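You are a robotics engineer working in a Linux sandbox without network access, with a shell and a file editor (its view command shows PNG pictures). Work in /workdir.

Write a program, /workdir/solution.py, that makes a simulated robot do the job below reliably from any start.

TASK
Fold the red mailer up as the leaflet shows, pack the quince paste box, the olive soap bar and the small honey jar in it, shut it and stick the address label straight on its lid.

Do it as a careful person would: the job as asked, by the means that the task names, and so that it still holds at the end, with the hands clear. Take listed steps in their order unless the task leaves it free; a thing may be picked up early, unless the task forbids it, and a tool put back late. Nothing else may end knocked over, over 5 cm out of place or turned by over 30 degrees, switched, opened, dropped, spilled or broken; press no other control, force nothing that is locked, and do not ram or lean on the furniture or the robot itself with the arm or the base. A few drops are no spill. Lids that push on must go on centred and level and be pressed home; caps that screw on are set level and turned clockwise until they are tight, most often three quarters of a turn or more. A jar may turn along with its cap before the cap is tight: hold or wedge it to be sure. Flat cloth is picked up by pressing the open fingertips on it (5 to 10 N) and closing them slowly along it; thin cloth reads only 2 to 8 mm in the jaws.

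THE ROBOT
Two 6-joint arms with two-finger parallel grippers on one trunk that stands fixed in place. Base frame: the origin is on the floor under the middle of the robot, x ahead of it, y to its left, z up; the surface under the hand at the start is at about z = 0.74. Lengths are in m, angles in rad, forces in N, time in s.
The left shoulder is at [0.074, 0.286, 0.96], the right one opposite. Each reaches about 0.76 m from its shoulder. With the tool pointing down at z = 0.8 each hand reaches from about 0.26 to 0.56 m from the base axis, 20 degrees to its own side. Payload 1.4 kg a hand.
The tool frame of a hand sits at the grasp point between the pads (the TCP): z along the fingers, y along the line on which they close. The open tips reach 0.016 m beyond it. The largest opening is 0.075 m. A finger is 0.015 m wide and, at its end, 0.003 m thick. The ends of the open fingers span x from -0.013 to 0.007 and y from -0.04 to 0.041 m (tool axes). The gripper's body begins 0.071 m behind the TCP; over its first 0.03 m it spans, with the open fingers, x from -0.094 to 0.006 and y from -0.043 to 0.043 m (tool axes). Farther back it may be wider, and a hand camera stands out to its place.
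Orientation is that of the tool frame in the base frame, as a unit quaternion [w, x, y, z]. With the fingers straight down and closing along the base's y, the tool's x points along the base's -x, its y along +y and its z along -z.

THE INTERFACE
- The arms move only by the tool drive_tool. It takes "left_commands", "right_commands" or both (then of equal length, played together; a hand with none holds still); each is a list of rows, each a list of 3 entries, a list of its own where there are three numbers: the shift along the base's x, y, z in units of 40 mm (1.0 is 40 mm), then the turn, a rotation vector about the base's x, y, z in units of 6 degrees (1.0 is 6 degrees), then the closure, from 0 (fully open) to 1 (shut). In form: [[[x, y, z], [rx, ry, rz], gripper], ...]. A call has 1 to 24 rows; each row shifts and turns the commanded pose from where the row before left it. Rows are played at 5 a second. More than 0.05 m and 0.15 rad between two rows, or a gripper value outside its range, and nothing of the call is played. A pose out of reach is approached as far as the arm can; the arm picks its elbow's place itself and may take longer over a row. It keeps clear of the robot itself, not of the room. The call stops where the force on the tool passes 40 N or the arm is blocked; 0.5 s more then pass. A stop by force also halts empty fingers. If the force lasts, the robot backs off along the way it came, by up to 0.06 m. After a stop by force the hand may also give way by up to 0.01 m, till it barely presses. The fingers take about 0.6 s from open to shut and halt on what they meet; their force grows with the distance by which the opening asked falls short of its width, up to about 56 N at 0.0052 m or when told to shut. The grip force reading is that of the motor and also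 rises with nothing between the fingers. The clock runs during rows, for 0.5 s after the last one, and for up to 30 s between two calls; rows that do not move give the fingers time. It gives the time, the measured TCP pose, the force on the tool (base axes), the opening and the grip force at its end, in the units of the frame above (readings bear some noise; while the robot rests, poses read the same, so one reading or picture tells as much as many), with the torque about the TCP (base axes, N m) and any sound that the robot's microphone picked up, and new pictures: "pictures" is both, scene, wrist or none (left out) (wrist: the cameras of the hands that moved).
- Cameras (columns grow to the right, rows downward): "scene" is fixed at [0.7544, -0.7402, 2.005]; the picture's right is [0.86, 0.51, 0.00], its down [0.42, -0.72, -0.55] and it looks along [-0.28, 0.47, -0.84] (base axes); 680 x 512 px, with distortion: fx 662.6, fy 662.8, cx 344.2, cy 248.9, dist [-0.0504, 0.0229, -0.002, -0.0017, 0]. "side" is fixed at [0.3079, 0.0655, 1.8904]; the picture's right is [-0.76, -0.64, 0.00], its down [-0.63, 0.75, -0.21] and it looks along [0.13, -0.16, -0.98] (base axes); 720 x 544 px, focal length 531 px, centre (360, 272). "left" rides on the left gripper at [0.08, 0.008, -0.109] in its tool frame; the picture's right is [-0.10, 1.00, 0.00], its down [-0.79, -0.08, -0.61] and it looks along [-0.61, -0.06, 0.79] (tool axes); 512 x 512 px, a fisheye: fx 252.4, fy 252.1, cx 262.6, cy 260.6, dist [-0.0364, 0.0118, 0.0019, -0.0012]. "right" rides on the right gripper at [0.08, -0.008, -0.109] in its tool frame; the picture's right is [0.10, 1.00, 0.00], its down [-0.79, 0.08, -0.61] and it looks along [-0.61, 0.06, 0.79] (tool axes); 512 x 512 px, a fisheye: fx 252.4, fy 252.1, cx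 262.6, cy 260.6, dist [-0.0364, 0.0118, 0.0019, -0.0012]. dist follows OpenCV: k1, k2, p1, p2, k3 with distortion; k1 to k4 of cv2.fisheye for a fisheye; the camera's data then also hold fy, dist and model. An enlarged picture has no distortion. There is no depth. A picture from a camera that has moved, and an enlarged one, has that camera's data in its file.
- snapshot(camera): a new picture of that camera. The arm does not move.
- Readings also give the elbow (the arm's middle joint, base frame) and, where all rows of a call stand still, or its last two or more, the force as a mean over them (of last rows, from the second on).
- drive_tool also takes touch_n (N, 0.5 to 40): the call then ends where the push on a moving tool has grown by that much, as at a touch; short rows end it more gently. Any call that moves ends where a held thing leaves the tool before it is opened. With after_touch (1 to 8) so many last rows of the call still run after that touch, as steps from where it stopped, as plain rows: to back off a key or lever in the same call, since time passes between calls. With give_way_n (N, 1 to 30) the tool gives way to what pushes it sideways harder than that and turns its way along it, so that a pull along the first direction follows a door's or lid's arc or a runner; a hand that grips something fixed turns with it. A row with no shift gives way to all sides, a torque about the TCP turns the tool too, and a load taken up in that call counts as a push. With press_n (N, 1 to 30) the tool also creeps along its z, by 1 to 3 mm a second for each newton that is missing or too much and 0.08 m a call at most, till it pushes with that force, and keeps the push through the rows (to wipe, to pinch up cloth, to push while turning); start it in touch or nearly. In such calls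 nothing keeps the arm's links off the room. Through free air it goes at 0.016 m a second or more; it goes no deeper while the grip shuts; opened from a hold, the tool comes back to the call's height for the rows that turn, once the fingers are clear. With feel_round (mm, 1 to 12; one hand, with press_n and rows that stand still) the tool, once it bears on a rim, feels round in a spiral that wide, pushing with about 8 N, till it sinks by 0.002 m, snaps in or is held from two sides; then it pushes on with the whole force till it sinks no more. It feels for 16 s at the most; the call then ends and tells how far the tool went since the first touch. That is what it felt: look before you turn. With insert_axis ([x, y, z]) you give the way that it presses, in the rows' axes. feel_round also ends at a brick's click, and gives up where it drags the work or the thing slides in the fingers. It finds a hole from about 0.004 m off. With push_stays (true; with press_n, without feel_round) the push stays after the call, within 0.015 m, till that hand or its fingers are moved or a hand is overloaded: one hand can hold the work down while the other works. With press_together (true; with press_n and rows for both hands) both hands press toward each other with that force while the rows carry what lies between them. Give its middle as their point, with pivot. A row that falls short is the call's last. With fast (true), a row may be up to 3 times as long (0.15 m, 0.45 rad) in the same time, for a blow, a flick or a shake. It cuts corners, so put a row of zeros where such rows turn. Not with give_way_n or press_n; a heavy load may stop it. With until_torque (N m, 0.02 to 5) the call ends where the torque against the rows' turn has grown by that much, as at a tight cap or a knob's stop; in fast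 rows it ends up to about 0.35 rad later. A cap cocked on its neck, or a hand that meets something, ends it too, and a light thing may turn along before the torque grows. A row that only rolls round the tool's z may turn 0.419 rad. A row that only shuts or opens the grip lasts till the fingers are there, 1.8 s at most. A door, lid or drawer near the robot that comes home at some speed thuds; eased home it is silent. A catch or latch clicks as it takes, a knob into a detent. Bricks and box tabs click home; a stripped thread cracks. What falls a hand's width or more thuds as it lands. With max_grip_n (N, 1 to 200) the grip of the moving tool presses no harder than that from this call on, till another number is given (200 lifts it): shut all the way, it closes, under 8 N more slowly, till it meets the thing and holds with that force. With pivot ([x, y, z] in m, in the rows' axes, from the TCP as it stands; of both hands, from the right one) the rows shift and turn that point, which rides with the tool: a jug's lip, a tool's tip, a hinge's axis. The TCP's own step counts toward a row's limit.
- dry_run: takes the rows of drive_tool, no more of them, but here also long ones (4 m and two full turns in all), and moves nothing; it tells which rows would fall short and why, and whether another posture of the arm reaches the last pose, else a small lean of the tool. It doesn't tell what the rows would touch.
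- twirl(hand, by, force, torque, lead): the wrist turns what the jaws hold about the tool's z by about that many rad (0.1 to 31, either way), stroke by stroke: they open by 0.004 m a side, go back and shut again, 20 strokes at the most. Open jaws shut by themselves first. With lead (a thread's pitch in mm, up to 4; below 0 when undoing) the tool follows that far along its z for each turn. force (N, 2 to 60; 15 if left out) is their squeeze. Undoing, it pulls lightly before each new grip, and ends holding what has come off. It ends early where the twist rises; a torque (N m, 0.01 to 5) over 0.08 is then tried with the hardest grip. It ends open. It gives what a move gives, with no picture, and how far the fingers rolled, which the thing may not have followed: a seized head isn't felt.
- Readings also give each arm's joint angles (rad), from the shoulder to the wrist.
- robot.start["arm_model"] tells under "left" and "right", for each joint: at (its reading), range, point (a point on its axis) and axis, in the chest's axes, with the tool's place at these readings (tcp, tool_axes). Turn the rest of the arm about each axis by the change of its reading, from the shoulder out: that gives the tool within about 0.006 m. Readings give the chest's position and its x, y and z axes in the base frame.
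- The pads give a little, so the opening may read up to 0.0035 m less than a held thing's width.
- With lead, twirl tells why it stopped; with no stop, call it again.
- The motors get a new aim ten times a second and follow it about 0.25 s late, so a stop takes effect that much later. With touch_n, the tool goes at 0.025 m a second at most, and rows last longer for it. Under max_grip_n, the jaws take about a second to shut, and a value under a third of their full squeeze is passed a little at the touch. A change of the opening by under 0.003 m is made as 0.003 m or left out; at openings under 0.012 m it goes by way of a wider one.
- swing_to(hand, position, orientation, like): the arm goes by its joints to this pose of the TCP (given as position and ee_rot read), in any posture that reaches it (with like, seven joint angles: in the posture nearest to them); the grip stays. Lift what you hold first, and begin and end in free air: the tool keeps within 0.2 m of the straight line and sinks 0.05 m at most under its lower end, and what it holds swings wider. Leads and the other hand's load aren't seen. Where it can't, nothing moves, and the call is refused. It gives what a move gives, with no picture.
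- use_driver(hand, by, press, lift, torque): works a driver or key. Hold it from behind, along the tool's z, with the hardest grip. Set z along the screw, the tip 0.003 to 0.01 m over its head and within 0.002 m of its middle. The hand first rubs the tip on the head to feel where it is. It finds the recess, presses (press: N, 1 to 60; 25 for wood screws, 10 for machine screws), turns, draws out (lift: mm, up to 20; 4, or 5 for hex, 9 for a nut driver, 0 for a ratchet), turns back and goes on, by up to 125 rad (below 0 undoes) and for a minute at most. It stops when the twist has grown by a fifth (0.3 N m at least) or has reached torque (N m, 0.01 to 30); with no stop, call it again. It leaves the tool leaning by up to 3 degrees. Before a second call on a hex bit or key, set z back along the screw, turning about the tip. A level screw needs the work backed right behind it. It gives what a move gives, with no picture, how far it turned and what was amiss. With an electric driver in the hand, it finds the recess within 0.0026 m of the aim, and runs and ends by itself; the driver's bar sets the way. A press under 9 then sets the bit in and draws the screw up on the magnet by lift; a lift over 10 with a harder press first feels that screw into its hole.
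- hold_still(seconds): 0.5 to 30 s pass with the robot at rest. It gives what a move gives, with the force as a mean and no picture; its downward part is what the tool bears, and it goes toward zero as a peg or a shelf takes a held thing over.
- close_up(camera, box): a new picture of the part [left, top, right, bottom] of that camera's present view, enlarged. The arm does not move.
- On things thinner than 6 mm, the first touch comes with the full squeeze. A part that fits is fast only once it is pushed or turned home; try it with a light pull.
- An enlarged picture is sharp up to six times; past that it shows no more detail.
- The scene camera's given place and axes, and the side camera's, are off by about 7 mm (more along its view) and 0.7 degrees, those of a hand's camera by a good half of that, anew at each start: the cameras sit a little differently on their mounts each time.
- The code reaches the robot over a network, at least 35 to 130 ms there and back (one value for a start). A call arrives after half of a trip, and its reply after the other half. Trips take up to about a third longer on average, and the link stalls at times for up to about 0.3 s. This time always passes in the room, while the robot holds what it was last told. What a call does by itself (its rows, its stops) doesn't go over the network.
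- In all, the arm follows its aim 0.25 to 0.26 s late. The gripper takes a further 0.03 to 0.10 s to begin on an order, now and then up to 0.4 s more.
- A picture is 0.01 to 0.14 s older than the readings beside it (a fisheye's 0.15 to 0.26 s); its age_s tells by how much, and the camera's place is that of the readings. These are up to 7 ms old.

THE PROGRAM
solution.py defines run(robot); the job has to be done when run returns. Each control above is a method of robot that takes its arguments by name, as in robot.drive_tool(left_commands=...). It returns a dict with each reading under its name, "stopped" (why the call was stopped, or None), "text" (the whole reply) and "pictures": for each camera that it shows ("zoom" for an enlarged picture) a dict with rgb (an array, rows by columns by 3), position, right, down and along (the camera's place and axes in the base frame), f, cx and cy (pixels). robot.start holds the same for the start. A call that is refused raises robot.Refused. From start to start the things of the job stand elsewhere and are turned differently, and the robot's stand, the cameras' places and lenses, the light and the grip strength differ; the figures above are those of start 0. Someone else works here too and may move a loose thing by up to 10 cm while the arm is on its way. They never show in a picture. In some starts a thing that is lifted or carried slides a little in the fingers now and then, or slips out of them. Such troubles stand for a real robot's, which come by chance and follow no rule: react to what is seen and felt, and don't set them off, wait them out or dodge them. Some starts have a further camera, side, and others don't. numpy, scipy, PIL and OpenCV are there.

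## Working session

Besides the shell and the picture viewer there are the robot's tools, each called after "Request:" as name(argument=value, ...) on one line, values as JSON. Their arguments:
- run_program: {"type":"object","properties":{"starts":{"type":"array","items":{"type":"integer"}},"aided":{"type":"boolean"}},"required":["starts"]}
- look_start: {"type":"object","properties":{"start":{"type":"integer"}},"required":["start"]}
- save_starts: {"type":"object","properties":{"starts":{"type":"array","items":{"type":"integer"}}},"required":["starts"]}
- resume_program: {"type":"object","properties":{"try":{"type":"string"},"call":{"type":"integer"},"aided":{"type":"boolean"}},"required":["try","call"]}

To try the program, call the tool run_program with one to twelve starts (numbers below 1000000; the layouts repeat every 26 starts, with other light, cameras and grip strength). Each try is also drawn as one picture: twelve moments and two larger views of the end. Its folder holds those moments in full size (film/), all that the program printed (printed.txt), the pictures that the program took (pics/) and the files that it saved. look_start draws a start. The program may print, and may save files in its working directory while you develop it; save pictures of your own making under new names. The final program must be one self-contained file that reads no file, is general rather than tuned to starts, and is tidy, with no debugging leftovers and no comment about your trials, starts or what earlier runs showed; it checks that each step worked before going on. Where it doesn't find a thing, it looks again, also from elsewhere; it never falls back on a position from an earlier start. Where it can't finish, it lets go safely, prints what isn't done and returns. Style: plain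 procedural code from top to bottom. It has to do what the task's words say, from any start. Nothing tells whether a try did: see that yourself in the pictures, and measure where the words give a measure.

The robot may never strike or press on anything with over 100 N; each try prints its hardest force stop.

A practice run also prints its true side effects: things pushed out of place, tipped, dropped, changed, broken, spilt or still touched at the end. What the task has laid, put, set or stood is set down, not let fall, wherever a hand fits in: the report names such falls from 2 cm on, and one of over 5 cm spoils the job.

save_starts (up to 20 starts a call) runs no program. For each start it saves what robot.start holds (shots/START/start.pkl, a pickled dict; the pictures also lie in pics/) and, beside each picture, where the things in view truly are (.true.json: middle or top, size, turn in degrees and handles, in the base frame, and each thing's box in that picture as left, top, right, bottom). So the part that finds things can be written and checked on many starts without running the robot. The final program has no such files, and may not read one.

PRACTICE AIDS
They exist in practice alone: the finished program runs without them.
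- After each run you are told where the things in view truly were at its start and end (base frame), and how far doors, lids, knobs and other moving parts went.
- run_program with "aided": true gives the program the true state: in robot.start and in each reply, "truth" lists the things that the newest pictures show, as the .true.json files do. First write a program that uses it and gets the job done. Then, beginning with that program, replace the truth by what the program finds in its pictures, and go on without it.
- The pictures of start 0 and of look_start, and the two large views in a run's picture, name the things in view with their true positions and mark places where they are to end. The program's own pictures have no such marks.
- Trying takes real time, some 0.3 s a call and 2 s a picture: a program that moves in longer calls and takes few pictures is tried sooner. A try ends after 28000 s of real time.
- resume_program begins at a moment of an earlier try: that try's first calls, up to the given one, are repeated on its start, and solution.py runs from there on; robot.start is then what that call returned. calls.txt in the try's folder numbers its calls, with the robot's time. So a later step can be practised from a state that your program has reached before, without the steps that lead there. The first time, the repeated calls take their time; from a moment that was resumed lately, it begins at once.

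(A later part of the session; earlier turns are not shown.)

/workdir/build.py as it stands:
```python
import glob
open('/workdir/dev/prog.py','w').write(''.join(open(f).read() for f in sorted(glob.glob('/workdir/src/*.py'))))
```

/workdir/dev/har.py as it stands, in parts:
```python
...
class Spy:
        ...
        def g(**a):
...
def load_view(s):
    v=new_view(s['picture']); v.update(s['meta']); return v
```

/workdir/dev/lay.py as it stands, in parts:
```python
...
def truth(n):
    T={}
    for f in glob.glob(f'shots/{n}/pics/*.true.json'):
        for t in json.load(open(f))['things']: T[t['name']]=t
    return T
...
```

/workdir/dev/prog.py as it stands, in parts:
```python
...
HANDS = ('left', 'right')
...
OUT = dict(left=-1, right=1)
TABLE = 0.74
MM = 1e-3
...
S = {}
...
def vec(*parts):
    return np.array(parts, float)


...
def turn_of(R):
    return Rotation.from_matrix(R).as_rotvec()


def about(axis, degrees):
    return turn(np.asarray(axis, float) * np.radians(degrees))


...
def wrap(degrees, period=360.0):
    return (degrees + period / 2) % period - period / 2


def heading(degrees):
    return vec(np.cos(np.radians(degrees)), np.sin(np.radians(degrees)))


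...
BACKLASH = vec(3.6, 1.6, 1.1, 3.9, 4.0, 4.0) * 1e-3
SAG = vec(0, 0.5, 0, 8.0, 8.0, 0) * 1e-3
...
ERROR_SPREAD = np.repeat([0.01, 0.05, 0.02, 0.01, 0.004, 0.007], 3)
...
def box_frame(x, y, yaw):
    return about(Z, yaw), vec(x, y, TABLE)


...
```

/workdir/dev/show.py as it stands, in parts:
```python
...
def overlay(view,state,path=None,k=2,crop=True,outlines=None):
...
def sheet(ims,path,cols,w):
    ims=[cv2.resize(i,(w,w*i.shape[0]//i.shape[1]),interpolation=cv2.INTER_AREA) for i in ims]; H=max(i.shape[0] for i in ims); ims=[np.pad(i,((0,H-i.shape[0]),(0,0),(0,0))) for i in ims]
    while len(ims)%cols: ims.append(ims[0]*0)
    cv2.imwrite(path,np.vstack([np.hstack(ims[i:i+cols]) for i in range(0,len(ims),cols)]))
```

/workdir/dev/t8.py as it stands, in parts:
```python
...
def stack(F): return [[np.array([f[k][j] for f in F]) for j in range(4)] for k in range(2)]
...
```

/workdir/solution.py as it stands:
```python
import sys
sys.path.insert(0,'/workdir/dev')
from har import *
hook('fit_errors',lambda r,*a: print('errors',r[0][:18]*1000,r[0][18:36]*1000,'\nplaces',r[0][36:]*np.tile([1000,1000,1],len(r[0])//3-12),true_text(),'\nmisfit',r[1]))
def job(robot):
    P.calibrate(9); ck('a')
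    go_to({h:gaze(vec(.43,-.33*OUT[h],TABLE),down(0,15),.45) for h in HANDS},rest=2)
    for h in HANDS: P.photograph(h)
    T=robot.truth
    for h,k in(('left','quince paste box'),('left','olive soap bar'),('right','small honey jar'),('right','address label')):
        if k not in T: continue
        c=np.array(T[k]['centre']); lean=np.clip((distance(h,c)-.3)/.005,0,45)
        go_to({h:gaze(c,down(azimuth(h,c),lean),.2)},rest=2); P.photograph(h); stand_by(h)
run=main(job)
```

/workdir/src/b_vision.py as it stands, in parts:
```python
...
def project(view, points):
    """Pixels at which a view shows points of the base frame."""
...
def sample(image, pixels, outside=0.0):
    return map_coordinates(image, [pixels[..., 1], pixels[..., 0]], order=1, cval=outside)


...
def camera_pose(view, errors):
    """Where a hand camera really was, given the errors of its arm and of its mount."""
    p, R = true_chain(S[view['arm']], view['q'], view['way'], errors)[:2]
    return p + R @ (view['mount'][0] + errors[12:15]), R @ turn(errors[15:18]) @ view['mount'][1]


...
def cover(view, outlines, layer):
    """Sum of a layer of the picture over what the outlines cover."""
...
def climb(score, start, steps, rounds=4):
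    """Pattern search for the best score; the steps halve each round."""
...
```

View /workdir/pics/m.png

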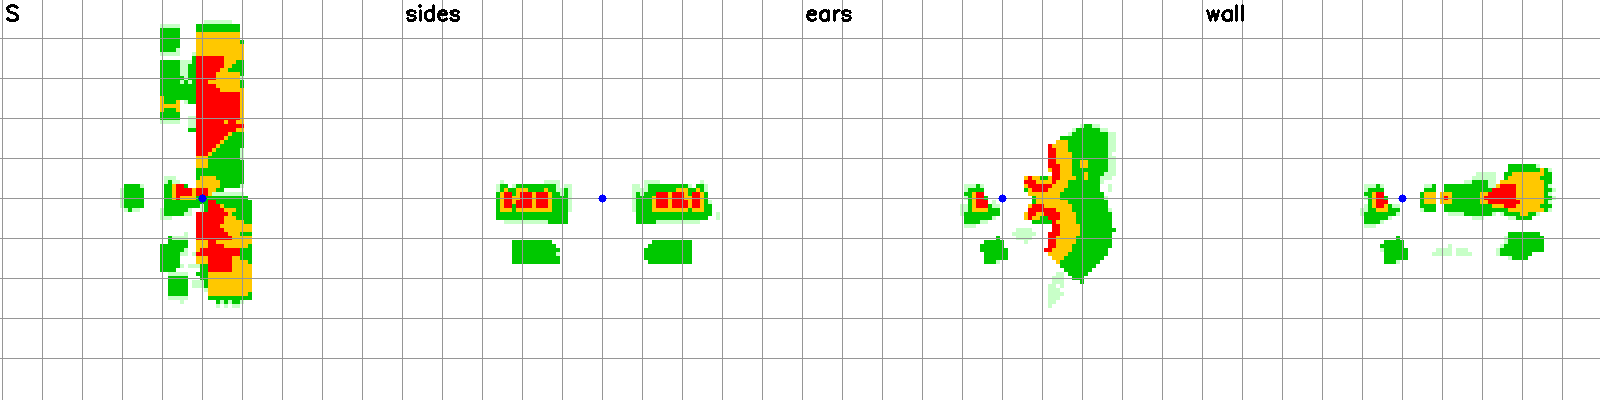

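```bash
cd /workdir; cat >> src/b_vision.py <<'E'


# ---------------------------------------------------------------- finding the goods and the label
# A thing's place is x, y and the bearing of its long side. A tint is log(red / green) and log(green / blue), less the table's.

QUINCE, SOAP, JAR, LABEL = 'quince paste box', 'olive soap bar', 'small honey jar', 'address label'
THINGS = {QUINCE: dict(hand='left', size=(70, 45), levels=(0, 6, 12, 18), tint=(0.08, 0.26)),
          SOAP: dict(hand='left', size=(65, 42), levels=(0, 6, 12, 18), tint=(-0.35, 0.02)),
          JAR: dict(hand='right', size=(41, 41), levels=(32, 38), tint=(-0.12, 0.26)),
          LABEL: dict(hand='right', size=(85, 60), levels=(75,), tint=(-0.3, -0.35))}
TINTS = [(0, 0), (0.7, -0.25), (-0.3, -0.35)]


def oblong(length, breadth):
    corners = np.array([(1, 1, 0), (0, 1, 0), (-1, 1, 0), (-1, 0, 0), (-1, -1, 0), (0, -1, 0), (1, -1, 0), (1, 0, 0)])
    return corners * vec(length, breadth, 0) / 2


def circle(radius):
    return np.array([radius * vec(*heading(a), 0) for a in range(0, 360, 20)])


def footprint(name, place, grown=0.0):
    length, breadth = (np.array(THINGS[name]['size']) + 2 * grown) * MM
    outline = circle(length / 2) if name == JAR else oblong(length, breadth)
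    return outline @ about(Z, place[2]).T + vec(place[0], place[1], TABLE)


def likeness(view, name, near):
    """For each pixel how much it looks like this thing, from -1 to 1; print on it is filled in."""
    logs = np.log(view['rgb'] + 6)
    tint, light = logs[..., :2] - logs[..., 1:], view['rgb'].mean(-1)
    ground = np.stack(np.meshgrid(np.arange(0.34, 0.68, 0.015), np.arange(-0.5, 0.5, 0.015), TABLE), -1).reshape(-1, 3)
    pixels = project(view, ground[np.argsort(np.linalg.norm(ground - near, axis=1))])
    pixels = pixels[sample(view['card'], pixels) < -0.9][:400]
    if len(pixels) < 20:
        return -np.ones_like(light)
    tint = tint - [np.median(sample(tint[..., i], pixels)) for i in (0, 1)]
    own = THINGS[name]['tint']
    others = np.min([np.linalg.norm(tint - other, axis=-1) for other in TINTS if other != own], 0)
    layer = np.clip((others - np.linalg.norm(tint - own, axis=-1)) / 0.12, -1, 1)
    if name == LABEL:
        layer = np.minimum(layer, np.clip((light / np.median(sample(light, pixels)) - 1.1) / 0.4, -1, 1))
    size = 2 * int(0.005 * view['f'] / np.linalg.norm(near - view['p'])) + 1
    return cv2.morphologyEx(layer.astype('f4'), cv2.MORPH_CLOSE, cv2.getStructuringElement(cv2.MORPH_ELLIPSE, (size, size)))


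def seek(view, name, near, radius, floor=0.0):
    """The place of a thing within a radius of a point, or None if this view does not show it there."""
    levels = (np.array(THINGS[name]['levels']) + floor) * MM
    near = vec(near[0], near[1], TABLE + levels[-1])
    layer = likeness(view, name, near)
    steps = np.arange(-radius - 0.06, radius + 0.06, 0.004)
    grid = near + np.stack(np.meshgrid(steps, steps, 0), -1)[:, :, 0]
    plan = sample(layer, project(view, grid), -1.0)
    size = THINGS[name]['size'][1] // 10 * 2 + 1
    contrast = cv2.blur(plan, (size, size)) - cv2.blur(plan, (3 * size, 3 * size))
    contrast[(np.linalg.norm(grid - near, axis=-1) > radius) | (grid[..., 0] > 0.76) | (grid[..., 0] < 0.17)] = -9
    solid = lambda place, grown=0.0: [footprint(name, place, grown) + level * Z for level in levels]
    score, ones = lambda place: cover(view, solid(place), layer), np.ones_like(layer)
    for _ in range(3):
        peak = grid[np.unravel_index(contrast.argmax(), contrast.shape)]
        starts = [vec(*peak[:2], yaw) for yaw in ((0,) if name == JAR else (0, 45, 90, 135))]
        place, value = max((climb(score, start, vec(0.006, 0.006, 12 * (name != JAR)), 5) for start in starts),
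                           key=lambda result: result[1])
        area, wide = cover(view, solid(place), ones), solid(place, 14)
        around = (cover(view, wide, layer) - value) / max(1, cover(view, wide, ones) - area)
        if area > 80 and value > 0.55 * area and around < -0.25:
            return vec(*place[:2], wrap(place[2], 180))
        contrast[np.linalg.norm(grid - peak, axis=-1) < 0.04] = -9
    return None


def sharpen(view, layer, outline_of, start, steps):
    """Fits a flat outline to the border of a layer, to a fraction of a pixel. Returns it with its contrast."""
    def contrast(values):
        points, normals = outline_of(values)
        gap = 1.2 * np.linalg.norm(points - view['p'], axis=1, keepdims=True) / view['f'] * normals
        return (sample(layer, project(view, points - gap)) - sample(layer, project(view, points + gap))).mean() / 2
    return climb(contrast, start, steps, 5)
E
cat > dev/v2.py <<'E'
import sys,pickle; sys.path.insert(0,'dev')
from har import *; from show import *; from lay import truth
ims=[]
for n in (6,9,13,3):
    L=pickle.load(open(f'runs/076_start{n}/shots.pkl','rb')); C=pickle.load(open(f'runs/076_start{n}/ck_z.pkl','rb')); S.update(C); T=truth(n)
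    m=T['red mailer']; dy=wrap(S['mailer'][2]-m['yaw']); print('start',n,'gauge yaw',dy)
    for j,name in enumerate((QUINCE,SOAP,JAR,LABEL)):
        t=T[name]; c=S['mailer'][:2]+(about(Z,dy)@(np.array(t['centre'])-m['centre']))[:2]; yaw=t['yaw']+dy+90*(name==LABEL); s=''
        for i,sh in enumerate(L[1:]):
            v=load_view(sh); v['p'],v['R']=camera_pose(v,S[v['arm']]['errors'])
            if v['arm']!=THINGS[name]['hand']: continue
            close=i==len(L)-5+j
            t0=time.time(); x=seek(v,name,c if close else (.45,-.33*OUT[v['arm']]),.1 if close else .33)
            s+=' |'+'*'*close+(' -' if x is None else f' {(x[0]-c[0])*1000:.0f} {(x[1]-c[1])*1000:.0f}'+('' if name==JAR else f' {wrap(x[2]-yaw,180):.1f}'))
            if close and x is not None:
                v['rgb']=np.dstack([likeness(v,name,vec(*c,.76))*100+128]*3)*.6+v['rgb']*.4; ims.append(overlay(v,None,outlines=[footprint(name,x)+THINGS[name]['levels'][-1]*MM*Z],k=3))
        print(name[:6],s,f'{time.time()-t0:.1f}s')
sheet(ims,'pics/m.png',8,200)
E
python3 build.py; python3 dev/v2.py
```

```text
start 6 gauge yaw 0.8052789467108141
quince  | -0 2 0.2 | - | - | - | 2 -1 0.2 | -2 1 2.4 | - | 2 5 -2.8 | - | - | 3 -1 0.2 |* 4 -1 -1.3 | -0 1 -1.3 0.4s
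olive   | - | - | - | - | - | - | - | - | 0 7 0.2 | - | 3 -1 0.2 | - |* -1 1 0.9 0.4s
small   | - | - | - | - | -4 18 | - | -3 6 | - | - | 2 1 |* -0 -1 | -1 -2 0.1s
addres  | - | - | - | - | -3 8 -0.8 | - | 4 1 -0.8 | - | - | 3 -1 -0.8 | - |* 3 -1 1.4 0.2s
start 9 gauge yaw -0.5376968005123786
quince  | - | -0 -1 0.3 | - | - | - | - | - | - | -2 -2 -0.5 | -0 2 -3.5 |* -0 0 -0.5 | - 1.2s
olive   | -1 3 -2.0 | - | - | - | - | - | -5 -2 -7.2 | -2 1 -0.5 | - | 0 5 1.0 | 1 3 5.5 |* -0 2 -0.5 0.4s
small   | - | - | 3 2 | - | - | 1 6 | -3 4 | - | - | 3 -1 |* 0 -2 | - 0.2s
addres  | 135 113 -49.5 | 12 135 -37.5 | 9 1 0.0 | - | - | 9 -3 -0.7 | 6 -4 -3.0 | 13 -6 0.8 | - | 11 -1 1.5 | - |* 6 -1 1.5 0.2s
start 13 gauge yaw -0.08260477086514584
quince  | - | - | - | - | -1 -0 -0.7 | 1 4 -1.4 | - | - | - | - |* -0 1 0.1 | - 0.9s
olive   | -0 4 0.6 | - | - | -2 2 2.1 | - | 4 9 2.1 | 0 9 8.1 | -1 1 1.3 | - | 2 1 1.3 | 0 0 0.6 |* -1 1 0.6 0.4s
small   | - | - | - | - | - | -4 6 | - | - | - | -1 -10 |* 1 -5 | - 0.2s
addres  | - | - | - | - | - | - | 2 4 7.6 | - | 166 163 63.1 | 2 -5 0.8 | -8 -14 -53.9 |* -0 -4 0.8 0.2s
start 3 gauge yaw -1.1753234327675273
quince  | - | - | -5 -1 5.2 | - | - | - | - | - | - | - |* -3 3 0.7 | 149 249 32.2 0.4s
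olive   | - | - | -3 1 1.7 | - | -4 -3 3.2 | - | - | - | - | 1 3 0.2 | -3 4 1.7 |* -3 3 1.7 0.4s
small   | - | - | - | 0 4 | - | - | - | - | - | - |* 1 -1 | - 0.2s
addres  | - | - | - | 5 -3 -2.1 | - | - | - | - | - | 5 -0 0.2 | 3 -0 0.9 |* 3 -0 0.2 0.2s
```

View /workdir/pics/m.png

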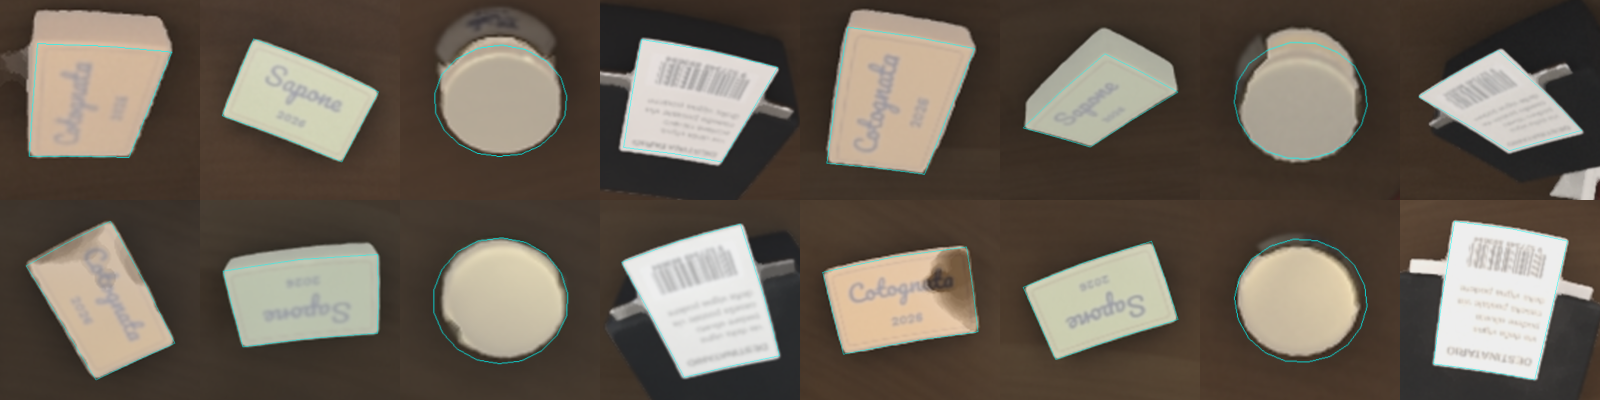

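```bash
cd /workdir; cat > dev/v3.py <<'E'
import sys,pickle; sys.path.insert(0,'dev')
from har import *; import glob
D=[pickle.load(open(f,'rb')) for f in sys.argv[1:]]
SAG0,BL0=P.SAG.copy(),P.BACKLASH.copy()
def res1(C,v):
    S.update({h:C[h] for h in HANDS}); parts=[]
    for sightings,place in zip(C['rounds'],v[36:].reshape(-1,3)):
        B,o=box_frame(*place)
        for s in sightings:
            p,R=camera_pose(s,v[18*HANDS.index(s['arm']):][:18]); parts.append(s['weight']@np.r_[p-o-B@s['p'],turn_of(R@(B@s['R']).T)])
    return np.r_[v[:36]/np.tile(ERROR_SPREAD,2),np.ravel(parts)]
def setg(g): P.SAG[:]=SAG0+g[:6]*1e-3; P.BACKLASH[:]=BL0+g[6:]*1e-3
A=[];b=[];tot=0;K=[]
for C in D:
    v=np.r_[C['left']['errors'],C['right']['errors'],np.ravel(C['places'])]; setg(np.zeros(12)); r=res1(C,v); sc=np.r_[ERROR_SPREAD,ERROR_SPREAD,[.01,.01,1]*len(C['places'])]
    J=np.array([(res1(C,v+e*sc*1e-2)-r)/1e-2 for e in np.eye(len(v))]).T; G=[]
    for e in np.eye(12): setg(e*.1); G.append((res1(C,v)-r)/.1)
    G=np.array(G).T; Pj=np.eye(len(r))-J@np.linalg.pinv(J); A.append(Pj@G); b.append(Pj@r); K.append((v,sc,J,G,r))
A=np.vstack(A); b=np.concatenate(b); print('chi2',b@b,len(b))
for name,idx in(('sag',[1,2,3,4,5]),('bl',range(6,12)),('all',[1,2,3,4,5,*range(6,12)])):
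    idx=list(idx); g=np.zeros(12); g[idx]=np.linalg.lstsq(A[:,idx],-b,rcond=None)[0]; print(name,((b+A@g)**2).sum(),np.round(g[idx]+np.r_[SAG0,BL0][idx]*1e3,2),np.sqrt(np.diag(np.linalg.inv(A[:,idx].T@A[:,idx]))).round(2))
E=np.array([(v-np.linalg.pinv(J)@(r+G@g)*sc)[:36] for v,sc,J,G,r in K]).reshape(-1,18)*1000; print(E.mean(0),'\n',E.std(0))
E
python3 - <<'E'
import re
s=open('/workdir/dev/v3.py').read().replace("from har import *; import glob","from har import *; import glob; np.set_printoptions(precision=2)"); open('/workdir/dev/v3.py','w').write(s)
E
python3 dev/v3.py runs/076_start*/ck_z.pkl
```

```text
chi2 336.9514902927548 576
sag 279.7140595342579 [    3.28    -1.54     6.3      8.48 -2090.92] [   0.56    1.35    2.14    3.09 2609.39]
bl 254.07167296294273 [2.02 0.54 0.7  1.42 2.03 4.2 ] [0.27 0.39 0.47 0.48 0.48 0.41]
all 220.1774694737868 [    3.66    -1.41    10.58    10.83 -1142.68     2.07     1.46     0.82     1.56     2.14     4.12] [   0.61    1.36    2.33    3.24 2650.6     0.27    0.42    0.47    0.54    0.49    0.42]
[  0.12  -0.31   4.46  16.65  -4.1    6.06  -1.73 -19.5    2.09  -0.     0.    -2.73  -1.25  -1.92   3.72   0.19  -2.55   0.61] 
 [ 2.11  7.43  5.53 36.11 19.59 36.85  5.2   8.13  8.18  5.63  2.16  1.9   4.08  2.76  4.33  3.65  4.81  1.4 ]
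```

```bash
cd /workdir; ls; ls src dev; cat build.py; cat solution.py; wc -l src/*.py dev/*.py; cat src/a_core.py
```

```text
build.py
dev
geo.py
ov.py
pics
runs
shots
solution.py
src
start0
dev:
__pycache__
b1.py
body.pkl
cal6.pkl
core.py
d1.py
d10.py
d2.py
d3.py
d4.py
d5.py
d6.py
d7.py
d8.py
d9.py
dbg.py
dry.py
err6.pkl
exp_carry.py
exp_walls.py
exp_walls2.py
fold.py
g1.py
g2.py
g3.py
g4.py
g5.py
g6.py
geom.py
har.py
kin.py
label.py
lay.py
lg.py
mont.py
prog.py
rb.py
rect.py
show.py
shut.py
shut_ok073.py
shut_old1.py
shut_old2.py
t1.py
t2.py
t3.py
t4.py
t5.py
t6.py
t7.py
t8.py
t9.py
v1.py
v2.py
v3.py
vis.py

src:
a_core.py
b_vision.py
c_flat.py
import glob
open('/workdir/dev/prog.py','w').write(''.join(open(f).read() for f in sorted(glob.glob('/workdir/src/*.py'))))
import sys
sys.path.insert(0,'/workdir/dev')
from har import *
hook('fit_errors',lambda r,*a: print('errors',r[0][:18]*1000,r[0][18:36]*1000,'\nplaces',r[0][36:]*np.tile([1000,1000,1],len(r[0])//3-12),true_text(),'\nmisfit',r[1]))
def job(robot):
    P.calibrate(9); ck('a')
    go_to({h:gaze(vec(.43,-.33*OUT[h],TABLE),down(0,15),.45) for h in HANDS},rest=2)
    for h in HANDS: P.photograph(h)
    T=robot.truth
    for h,k in(('left','quince paste box'),('left','olive soap bar'),('right','small honey jar'),('right','address label')):
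        if k not in T: continue
        c=np.array(T[k]['centre']); lean=np.clip((distance(h,c)-.3)/.005,0,45)
        go_to({h:gaze(c,down(azimuth(h,c),lean),.2)},rest=2); P.photograph(h); stand_by(h)
run=main(job)
   382 src/a_core.py
   343 src/b_vision.py
   141 src/c_flat.py
    19 dev/b1.py
   298 dev/core.py
     7 dev/d1.py
    29 dev/d10.py
     7 dev/d2.py
    15 dev/d3.py
    13 dev/d4.py
    11 dev/d5.py
    19 dev/d6.py
    21 dev/d7.py
    27 dev/d8.py
     9 dev/d9.py
    55 dev/dbg.py
    37 dev/dry.py
    30 dev/exp_carry.py
    23 dev/exp_walls.py
    38 dev/exp_walls2.py
   256 dev/fold.py
    25 dev/g1.py
    13 dev/g2.py
    15 dev/g3.py
    19 dev/g4.py
    23 dev/g5.py
    11 dev/g6.py
    91 dev/geom.py
    65 dev/har.py
    32 dev/kin.py
    15 dev/label.py
    28 dev/lay.py
     8 dev/lg.py
     9 dev/mont.py
   866 dev/prog.py
    35 dev/rb.py
     7 dev/rect.py
    16 dev/show.py
    96 dev/shut.py
    96 dev/shut_ok073.py
    90 dev/shut_old1.py
    91 dev/shut_old2.py
    20 dev/t1.py
    17 dev/t2.py
    17 dev/t3.py
    15 dev/t4.py
    33 dev/t5.py
    21 dev/t6.py
    16 dev/t7.py
    57 dev/t8.py
    12 dev/t9.py
    12 dev/v1.py
    18 dev/v2.py
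    22 dev/v3.py
    58 dev/vis.py
  3749 total
import re

import cv2
import numpy as np
from scipy.ndimage import map_coordinates
from scipy.optimize import least_squares
from scipy.spatial.transform import Rotation

HANDS = ('left', 'right')
OTHER = dict(left='right', right='left')
OUT = dict(left=-1, right=1)
TABLE = 0.74
MM = 1e-3
X, Y, Z = np.eye(3)
S = {}


class Trouble(Exception):
    """The job cannot go on."""


class Balked(Exception):
    """A step did not go as planned and has to be begun again."""


# ---------------------------------------------------------------- geometry

def vec(*parts):
    return np.array(parts, float)


def unit(v):
    return np.asarray(v, float) / np.linalg.norm(v)


def cross(a, b):
    return np.stack([a[..., 1] * b[..., 2] - a[..., 2] * b[..., 1],
                     a[..., 2] * b[..., 0] - a[..., 0] * b[..., 2],
                     a[..., 0] * b[..., 1] - a[..., 1] * b[..., 0]], -1)


def turn(v):
    """Rotation matrix of a rotation vector."""
    return cv2.Rodrigues(np.asarray(v, float))[0]


def turn_of(R):
    return Rotation.from_matrix(R).as_rotvec()


def about(axis, degrees):
    return turn(np.asarray(axis, float) * np.radians(degrees))


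def nearest_rotation(M):
    u, _, vt = np.linalg.svd(M)
    return u @ vt


def wrap(degrees, period=360.0):
    return (degrees + period / 2) % period - period / 2


def heading(degrees):
    return vec(np.cos(np.radians(degrees)), np.sin(np.radians(degrees)))


def bearing(v):
    return np.degrees(np.arctan2(v[1], v[0]))


def tool_axes(along, closing):
    """Tool orientation with the fingers along one direction, closing along another."""
    z = unit(along)
    y = unit(closing - z * (z @ closing))
    return np.column_stack([cross(y, z), y, z])


def down(yaw=0.0, lean=0.0, roll=0.0):
    """Fingers down, the back of the hand toward yaw; lean swings the tips that way, roll to its left."""
    return about(Z, yaw) @ about(X, roll) @ about(Y, -lean) @ np.diag([-1.0, 1.0, -1.0])


# ---------------------------------------------------------------- arm model

JOINTS = [0, 1, 3, 4, 5, 6]
STIFFNESS = vec(80, 80, 80, 10, 10, 10)
BACKLASH = vec(3.6, 1.6, 1.1, 3.9, 4.0, 4.0) * 1e-3
SAG = vec(0, 0.5, 0, 8.0, 8.0, 0) * 1e-3
LAG_UP = vec(6.5, 23, 12.5, 18, 16, 15) * 1e-3
LAG_DOWN = vec(3.5, 20.5, 21, 14, 15, 14) * 1e-3


def new_arm(start, hand):
    model, chest = start['arm_model'][hand], np.array(start['chest position'])
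    axes = np.array(model['axis'])[JOINTS]
    low, high = np.array(model['range'])[JOINTS].T
    arm = dict(hand=hand, at=np.array(model['at'])[JOINTS], low=low, high=high,
               points=np.array(model['point'])[JOINTS] + chest,
               axes=axes / np.linalg.norm(axes, axis=1)[:, None],
               tcp=np.array(model['tcp']) + chest, R=nearest_rotation(np.array(model['tool_axes']).T),
               errors=np.zeros(18), way=np.zeros(6), trim=np.zeros(6), grip=0.0, push=np.zeros(3), twist=np.zeros(3),
               lag_up=LAG_UP.copy(), lag_down=LAG_DOWN.copy())
    arm['aim'] = np.array(start[hand + '_joint angles'])[JOINTS]
    arm['sent'] = arm['aim'].copy()
    arm['goal'] = chain(arm, arm['aim'])[:2]
    return arm


def chain(arm, q):
    """Tool pose, joint points and joint axes of the ideal arm."""
    R, t = np.eye(3), np.zeros(3)
    points, axes = np.empty((6, 3)), np.empty((6, 3))
    for i in range(6):
        points[i], axes[i] = R @ arm['points'][i] + t, R @ arm['axes'][i]
        R = R @ turn(arm['axes'][i] * (q[i] - arm['at'][i]))
        t = points[i] - R @ arm['points'][i]
    return R @ arm['tcp'] + t, R @ arm['R'], points, axes


def true_chain(arm, q, way=None, errors=None):
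    """The same for the real arm, with its joint offsets, backlash, sag and mounting error."""
    errors = arm['errors'] if errors is None else errors
    way = arm['way'] if way is None else way
    p, R, points, axes = chain(arm, q)
    weight = (axes * cross(p + R @ vec(-0.044, 0, -0.1) - points, -9.0 * Z)).sum(1)
    p, R, points, axes = chain(arm, q + errors[:6] - BACKLASH * way + SAG * weight)
    B, foot = turn(errors[6:9]), arm['points'][0]
    shift = foot + errors[9:12] - B @ foot
    return B @ p + shift, B @ R, points @ B.T + shift, axes @ B.T


def solve_joints(arm, p, R, seed=None):
    """Joint readings at which the real tool has this pose, and by how far it is missed."""
    q = (arm['aim'] if seed is None else seed).copy()
    for _ in range(30):
        at, axes_now, points, axes = true_chain(arm, q)
        miss = np.r_[p - at, 0.1 * turn_of(R @ axes_now.T)]
        if np.linalg.norm(miss) < 1e-4:
            break
        J = np.vstack([cross(axes, at - points).T, 0.1 * axes.T])
        free = np.ones(6, bool)
        for _ in range(2):
            step = free * (J.T @ np.linalg.solve((J * free) @ J.T + 2e-5 * np.eye(6), miss))
            free &= ~(((q <= arm['low'] + 0.0301) & (step < 0)) | ((q >= arm['high'] - 0.0301) & (step > 0)))
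        moved = np.clip(q + step * min(1.0, 0.4 / (np.abs(step).max() + 1e-9)), arm['low'] + 0.03, arm['high'] - 0.03)
        if np.abs(moved - q).max() < 1e-4:
            break
        q = moved
    return q, np.linalg.norm(miss)


def joints(hand):
    return np.array(S['reading'][hand + '_joint angles'])[JOINTS]


def pose(hand):
    """Where the tool really is."""
    return true_chain(S[hand], joints(hand))[:2]


def aimed(hand):
    """Where the tool was last told to be."""
    return S[hand]['goal']


def width(hand):
    return S['reading'][hand + '_gripper_width']


def force(hand):
    return np.array(S['reading'].get(hand + '_mean force', S['reading'][hand + '_ft_force']))


# ---------------------------------------------------------------- moving

TIP = vec(-0.002, 0, 0.014)


def order(arm, goal, push, twist):
    """Motor order that brings the tool to a pose against the joints' friction and adds a push and twist there."""
    q = solve_joints(arm, *goal)[0]
    way = np.clip(arm['way'] + (q - arm['aim']) / 0.004, -1, 1)
    arm['trim'] = arm['trim'] * np.exp(-np.abs(q - arm['aim']) / 0.1 - np.abs(way - arm['way']))
    q = q + BACKLASH * (way - arm['way'])
    arm.update(aim=q, way=way, goal=goal, push=push, twist=twist)
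    p, _, points, axes = true_chain(arm, q)
    lag = way * np.where(way > 0, arm['lag_up'], arm['lag_down'])
    wanted = q + lag + arm['trim'] + (cross(axes, p - points) @ push + axes @ twist) / STIFFNESS
    return np.clip(wanted, arm['low'] + 0.002, arm['high'] - 0.002)


def send(orders, grips, carrying=False, **options):
    """Plays joint orders of one or both arms as rows of drive_tool."""
    aims, rows = {hand: [] for hand in orders}, {hand: [] for hand in orders}
    for i in range(len(next(iter(orders.values())))):
        parts = 1
        for hand in orders:
            p0, R0 = chain(S[hand], S[hand]['sent'])[:2]
            p1, R1 = chain(S[hand], orders[hand][i])[:2]
            size = max(np.linalg.norm(p1 - p0) / 0.046, np.linalg.norm(turn_of(R1 @ R0.T)) / 0.14)
            parts = max(parts, int(np.ceil(size)))
        for hand in orders:
            p0, R0 = chain(S[hand], S[hand]['sent'])[:2]
            for q in np.linspace(S[hand]['sent'], orders[hand][i], parts + 1)[1:]:
                p1, R1 = chain(S[hand], q)[:2]
                aims[hand].append(q)
                rows[hand].append([((p1 - p0) / 0.04).tolist(), (np.degrees(turn_of(R1 @ R0.T)) / 6).tolist(),
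                                   float(np.clip(grips[hand][i], 0, 1))])
                p0, R0 = p1, R1
            S[hand]['sent'], S[hand]['grip'] = orders[hand][i], grips[hand][i]
    count = len(next(iter(rows.values())))
    for i in range(0, count, 24):
        extra = {key: value for key, value in options.items() if key != 'pictures' or i + 24 >= count}
        S['reading'] = S['robot'].drive_tool(**{hand + '_commands': rows[hand][i:i + 24] for hand in rows}, **extra)
        stop = S['reading']['stopped'] or ''
        if 'left the tool' in stop and not carrying:
            row = re.search(r'row (\d+)', stop)
            done = min(i + (int(row[1]) if row else 24), count - 1)
            orders = {hand: aims[hand][done:] if hand in aims else [S[hand]['sent']] * (count - done) for hand in HANDS}
            grips = {hand: [r[2] for r in rows[hand][done:]] if hand in rows else [S[hand]['grip']] * (count - done)
                     for hand in HANDS}
            for hand in HANDS:
                S[hand]['sent'] = joints(hand)
            return send(orders, grips, **options)
        if stop or any(hand + ' hand out of reach' in S['reading']['text'] for hand in orders):
            for hand in HANDS if stop else orders:
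                start_afresh(hand, told=bool(stop))
            raise Balked('the arm was held up')


def start_afresh(hand, told):
    """After a stop or a row that fell short: makes the measured pose the commanded one."""
    if not told:
        S['reading'] = S['robot'].swing_to(hand=hand, position=S['reading'][hand + '_position'],
                                           orientation=S['reading'][hand + '_ee_rot'])
    S[hand].update(sent=joints(hand), aim=joints(hand), goal=pose(hand), way=np.zeros(6), trim=np.zeros(6),
                   push=np.zeros(3), twist=np.zeros(3))


def way_point(p=None, R=None, grip=None, push=None, at=TIP, twist=None):
    """Brings the point at (tool axes) to p and pushes with it; what is left out stays as it is."""
    return dict(p=p, R=R, grip=grip, push=push, at=at, twist=twist)


def follow(paths, speed=0.12, rest=1, late=False, **options):
    """Moves one or both tools in step through their way points, in straight lines."""
    orders, grips = {hand: [] for hand in paths}, {hand: [] for hand in paths}
    for i in range(max(len(path) for path in paths.values())):
        legs, count = {}, 1
        for hand, path in paths.items():
            if i >= len(path):
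                continue
            arm, at = S[hand], path[i]['at']
            p, R = arm['goal']
            a = dict(p=p + R @ at, R=R, grip=(grips[hand] or [arm['grip']])[-1], push=arm['push'], twist=arm['twist'])
            b = {**a, **{key: value for key, value in path[i].items() if value is not None}}
            if path[i]['push'] is not None and path[i]['twist'] is None:
                b['twist'] = cross(b['R'] @ at, b['push'])
            legs[hand] = a, b, turn_of(b['R'] @ R.T)
            size = max(np.linalg.norm(b['p'] - a['p']), 0.25 * np.linalg.norm(legs[hand][2]))
            count = max(count, int(np.ceil(max(size / (0.2 * speed), np.linalg.norm(b['push'] - a['push']) / 6) - 0.01)))
        for t in np.arange(1, count + 1) / count:
            for hand in paths:
                if hand not in legs:
                    orders[hand].append((orders[hand] or [S[hand]['sent']])[-1])
                    grips[hand].append((grips[hand] or [S[hand]['grip']])[-1])
                    continue
                a, b, spin = legs[hand]
                now = {key: a[key] + t * (b[key] - a[key]) for key in ('p', 'grip', 'push', 'twist')}
                R = turn(t * spin) @ a['R']
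                orders[hand].append(order(S[hand], (now['p'] - R @ b['at'], R), now['push'], now['twist']))
                grips[hand].append(now['grip'])
    for hand in paths:
        orders[hand] += orders[hand][-1:] * rest
        grips[hand] += grips[hand][-1:] * rest
        if late:
            grips[hand] = [S[hand]['grip']] + grips[hand][:-2] + grips[hand][-1:]
    return send(orders, grips, **options)


def move(hand, p=None, R=None, grip=None, push=None, at=TIP, **options):
    return follow({hand: [way_point(p, R, grip, push, at)]}, **options)


def settle(*hands, within=0.001, tries=3):
    """Takes out what friction has left of the error, in free air."""
    for _ in range(tries):
        orders = {}
        for hand in hands:
            arm = S[hand]
            if np.linalg.norm(pose(hand)[0] - aimed(hand)[0]) < within:
                continue
            error = arm['aim'] - joints(hand)
            back = (np.abs(error) > 0.0025) & (error * arm['way'] < 0)
            arm['trim'] = np.where(back, 0.0, arm['trim'] + error * (error * arm['way'] >= 0))
            arm['way'] = np.where(back, np.sign(error), arm['way'])
            arm['trim'] -= back * 0.15 * arm['way'] * arm['lag_up']
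            arm['aim'] = solve_joints(arm, *arm['goal'])[0]
            orders[hand] = [order(arm, arm['goal'], arm['push'], arm['twist'])] * 2
        if not orders:
            return
        send(orders, {hand: [S[hand]['grip']] * 2 for hand in orders})


def tip(hand, at=TIP):
    p, R = pose(hand)
    return p + R @ at


def closure(opening):
    return 1 - opening / 75.0


def corner(lean):
    """The lowest point of the fingertips when the hand leans by so much."""
    return vec(np.interp(lean, [-4, 4], [-0.009, 0.006]), 0, 0.014)


def azimuth(hand, p):
    return bearing(p - S[hand]['points'][0])


def distance(hand, p):
    return np.linalg.norm((p - S[hand]['points'][0])[:2])


def reach(hand, p, R, at=TIP):
    """Joint readings for this pose, or None."""
    seed = vec(np.radians(azimuth(hand, p)) * S[hand]['axes'][0][2], 0.5, 1.4, 1.2, 1.57, 0)
    q, miss = solve_joints(S[hand], p - R @ at, R, seed)
    return q if miss < 1e-3 else None


def margin(hand, p, R, at=TIP):
    """Degrees that the tightest joint has left in this pose; below 0 where the arm cannot or may not go there."""
    q = reach(hand, p, R, at)
    camera = p + R @ (vec(0.08, 0, -0.115) - at)
    if q is None or (camera[0] < 0.207 and camera[2] < 0.94):
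        return -1.0
    return np.degrees(np.minimum(q - S[hand]['low'], S[hand]['high'] - q).min())


def balls(hand, q):
    """Hand and forearm as spheres: centres and radii."""
    p, R, points, _ = true_chain(S[hand], q)
    on_tool = np.array([(-44, 0, -90), (-25, 0, -40), (-2, 0, 6), (80, 0, -115), (-64, 65, -45), (-64, -65, -45)]) * MM
    centres = np.vstack([p + on_tool @ R.T, points[3:], np.linspace(points[3], points[2], 6)[1:]])
    return centres, vec(30, 18, 5, 28, 10, 10, 62, 47, 50, 30, 30, 30, 30, 45) * MM


def clearance(hand, q, other=None):
    """Gap between the two arms."""
    a, radii_a = balls(hand, q)
    b, radii_b = balls(OTHER[hand], S[OTHER[hand]]['aim'] if other is None else other)
    return (np.linalg.norm(a[:, None] - b, axis=2) - radii_a[:, None] - radii_b).min()


def route(hand, point):
    """Way points to a way point, with the wrist turning the way that its joints allow."""
    arm, at = S[hand], point['at']
    q = reach(hand, point['p'], point['R'], at)
    if q is None:
        raise Balked('a pose is out of reach')
    p, R = aimed(hand)
    p = p + R @ at
    count = int(np.abs(q - arm['aim']).max() / 0.4) + 1
    return [way_point(p + t * (point['p'] - p), true_chain(arm, arm['aim'] + t * (q - arm['aim']))[1] if t < 1 else point['R'],
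                      point['grip'], 0 * Z, at) for t in np.arange(1, count + 1) / count]


def go_to(points, rest=0, **options):
    """Moves one or both hands through free air."""
    follow({hand: route(hand, point) for hand, point in points.items()}, speed=0.22, rest=rest, **options)


def travel(hand, p, R, grip=None, at=TIP, **options):
    go_to({hand: way_point(p, R, grip, at=at)}, **options)


def stow(*hands):
    go_to({hand: way_point(vec(0.33, -0.3 * OUT[hand], 0.92), down(0)) for hand in hands})
```

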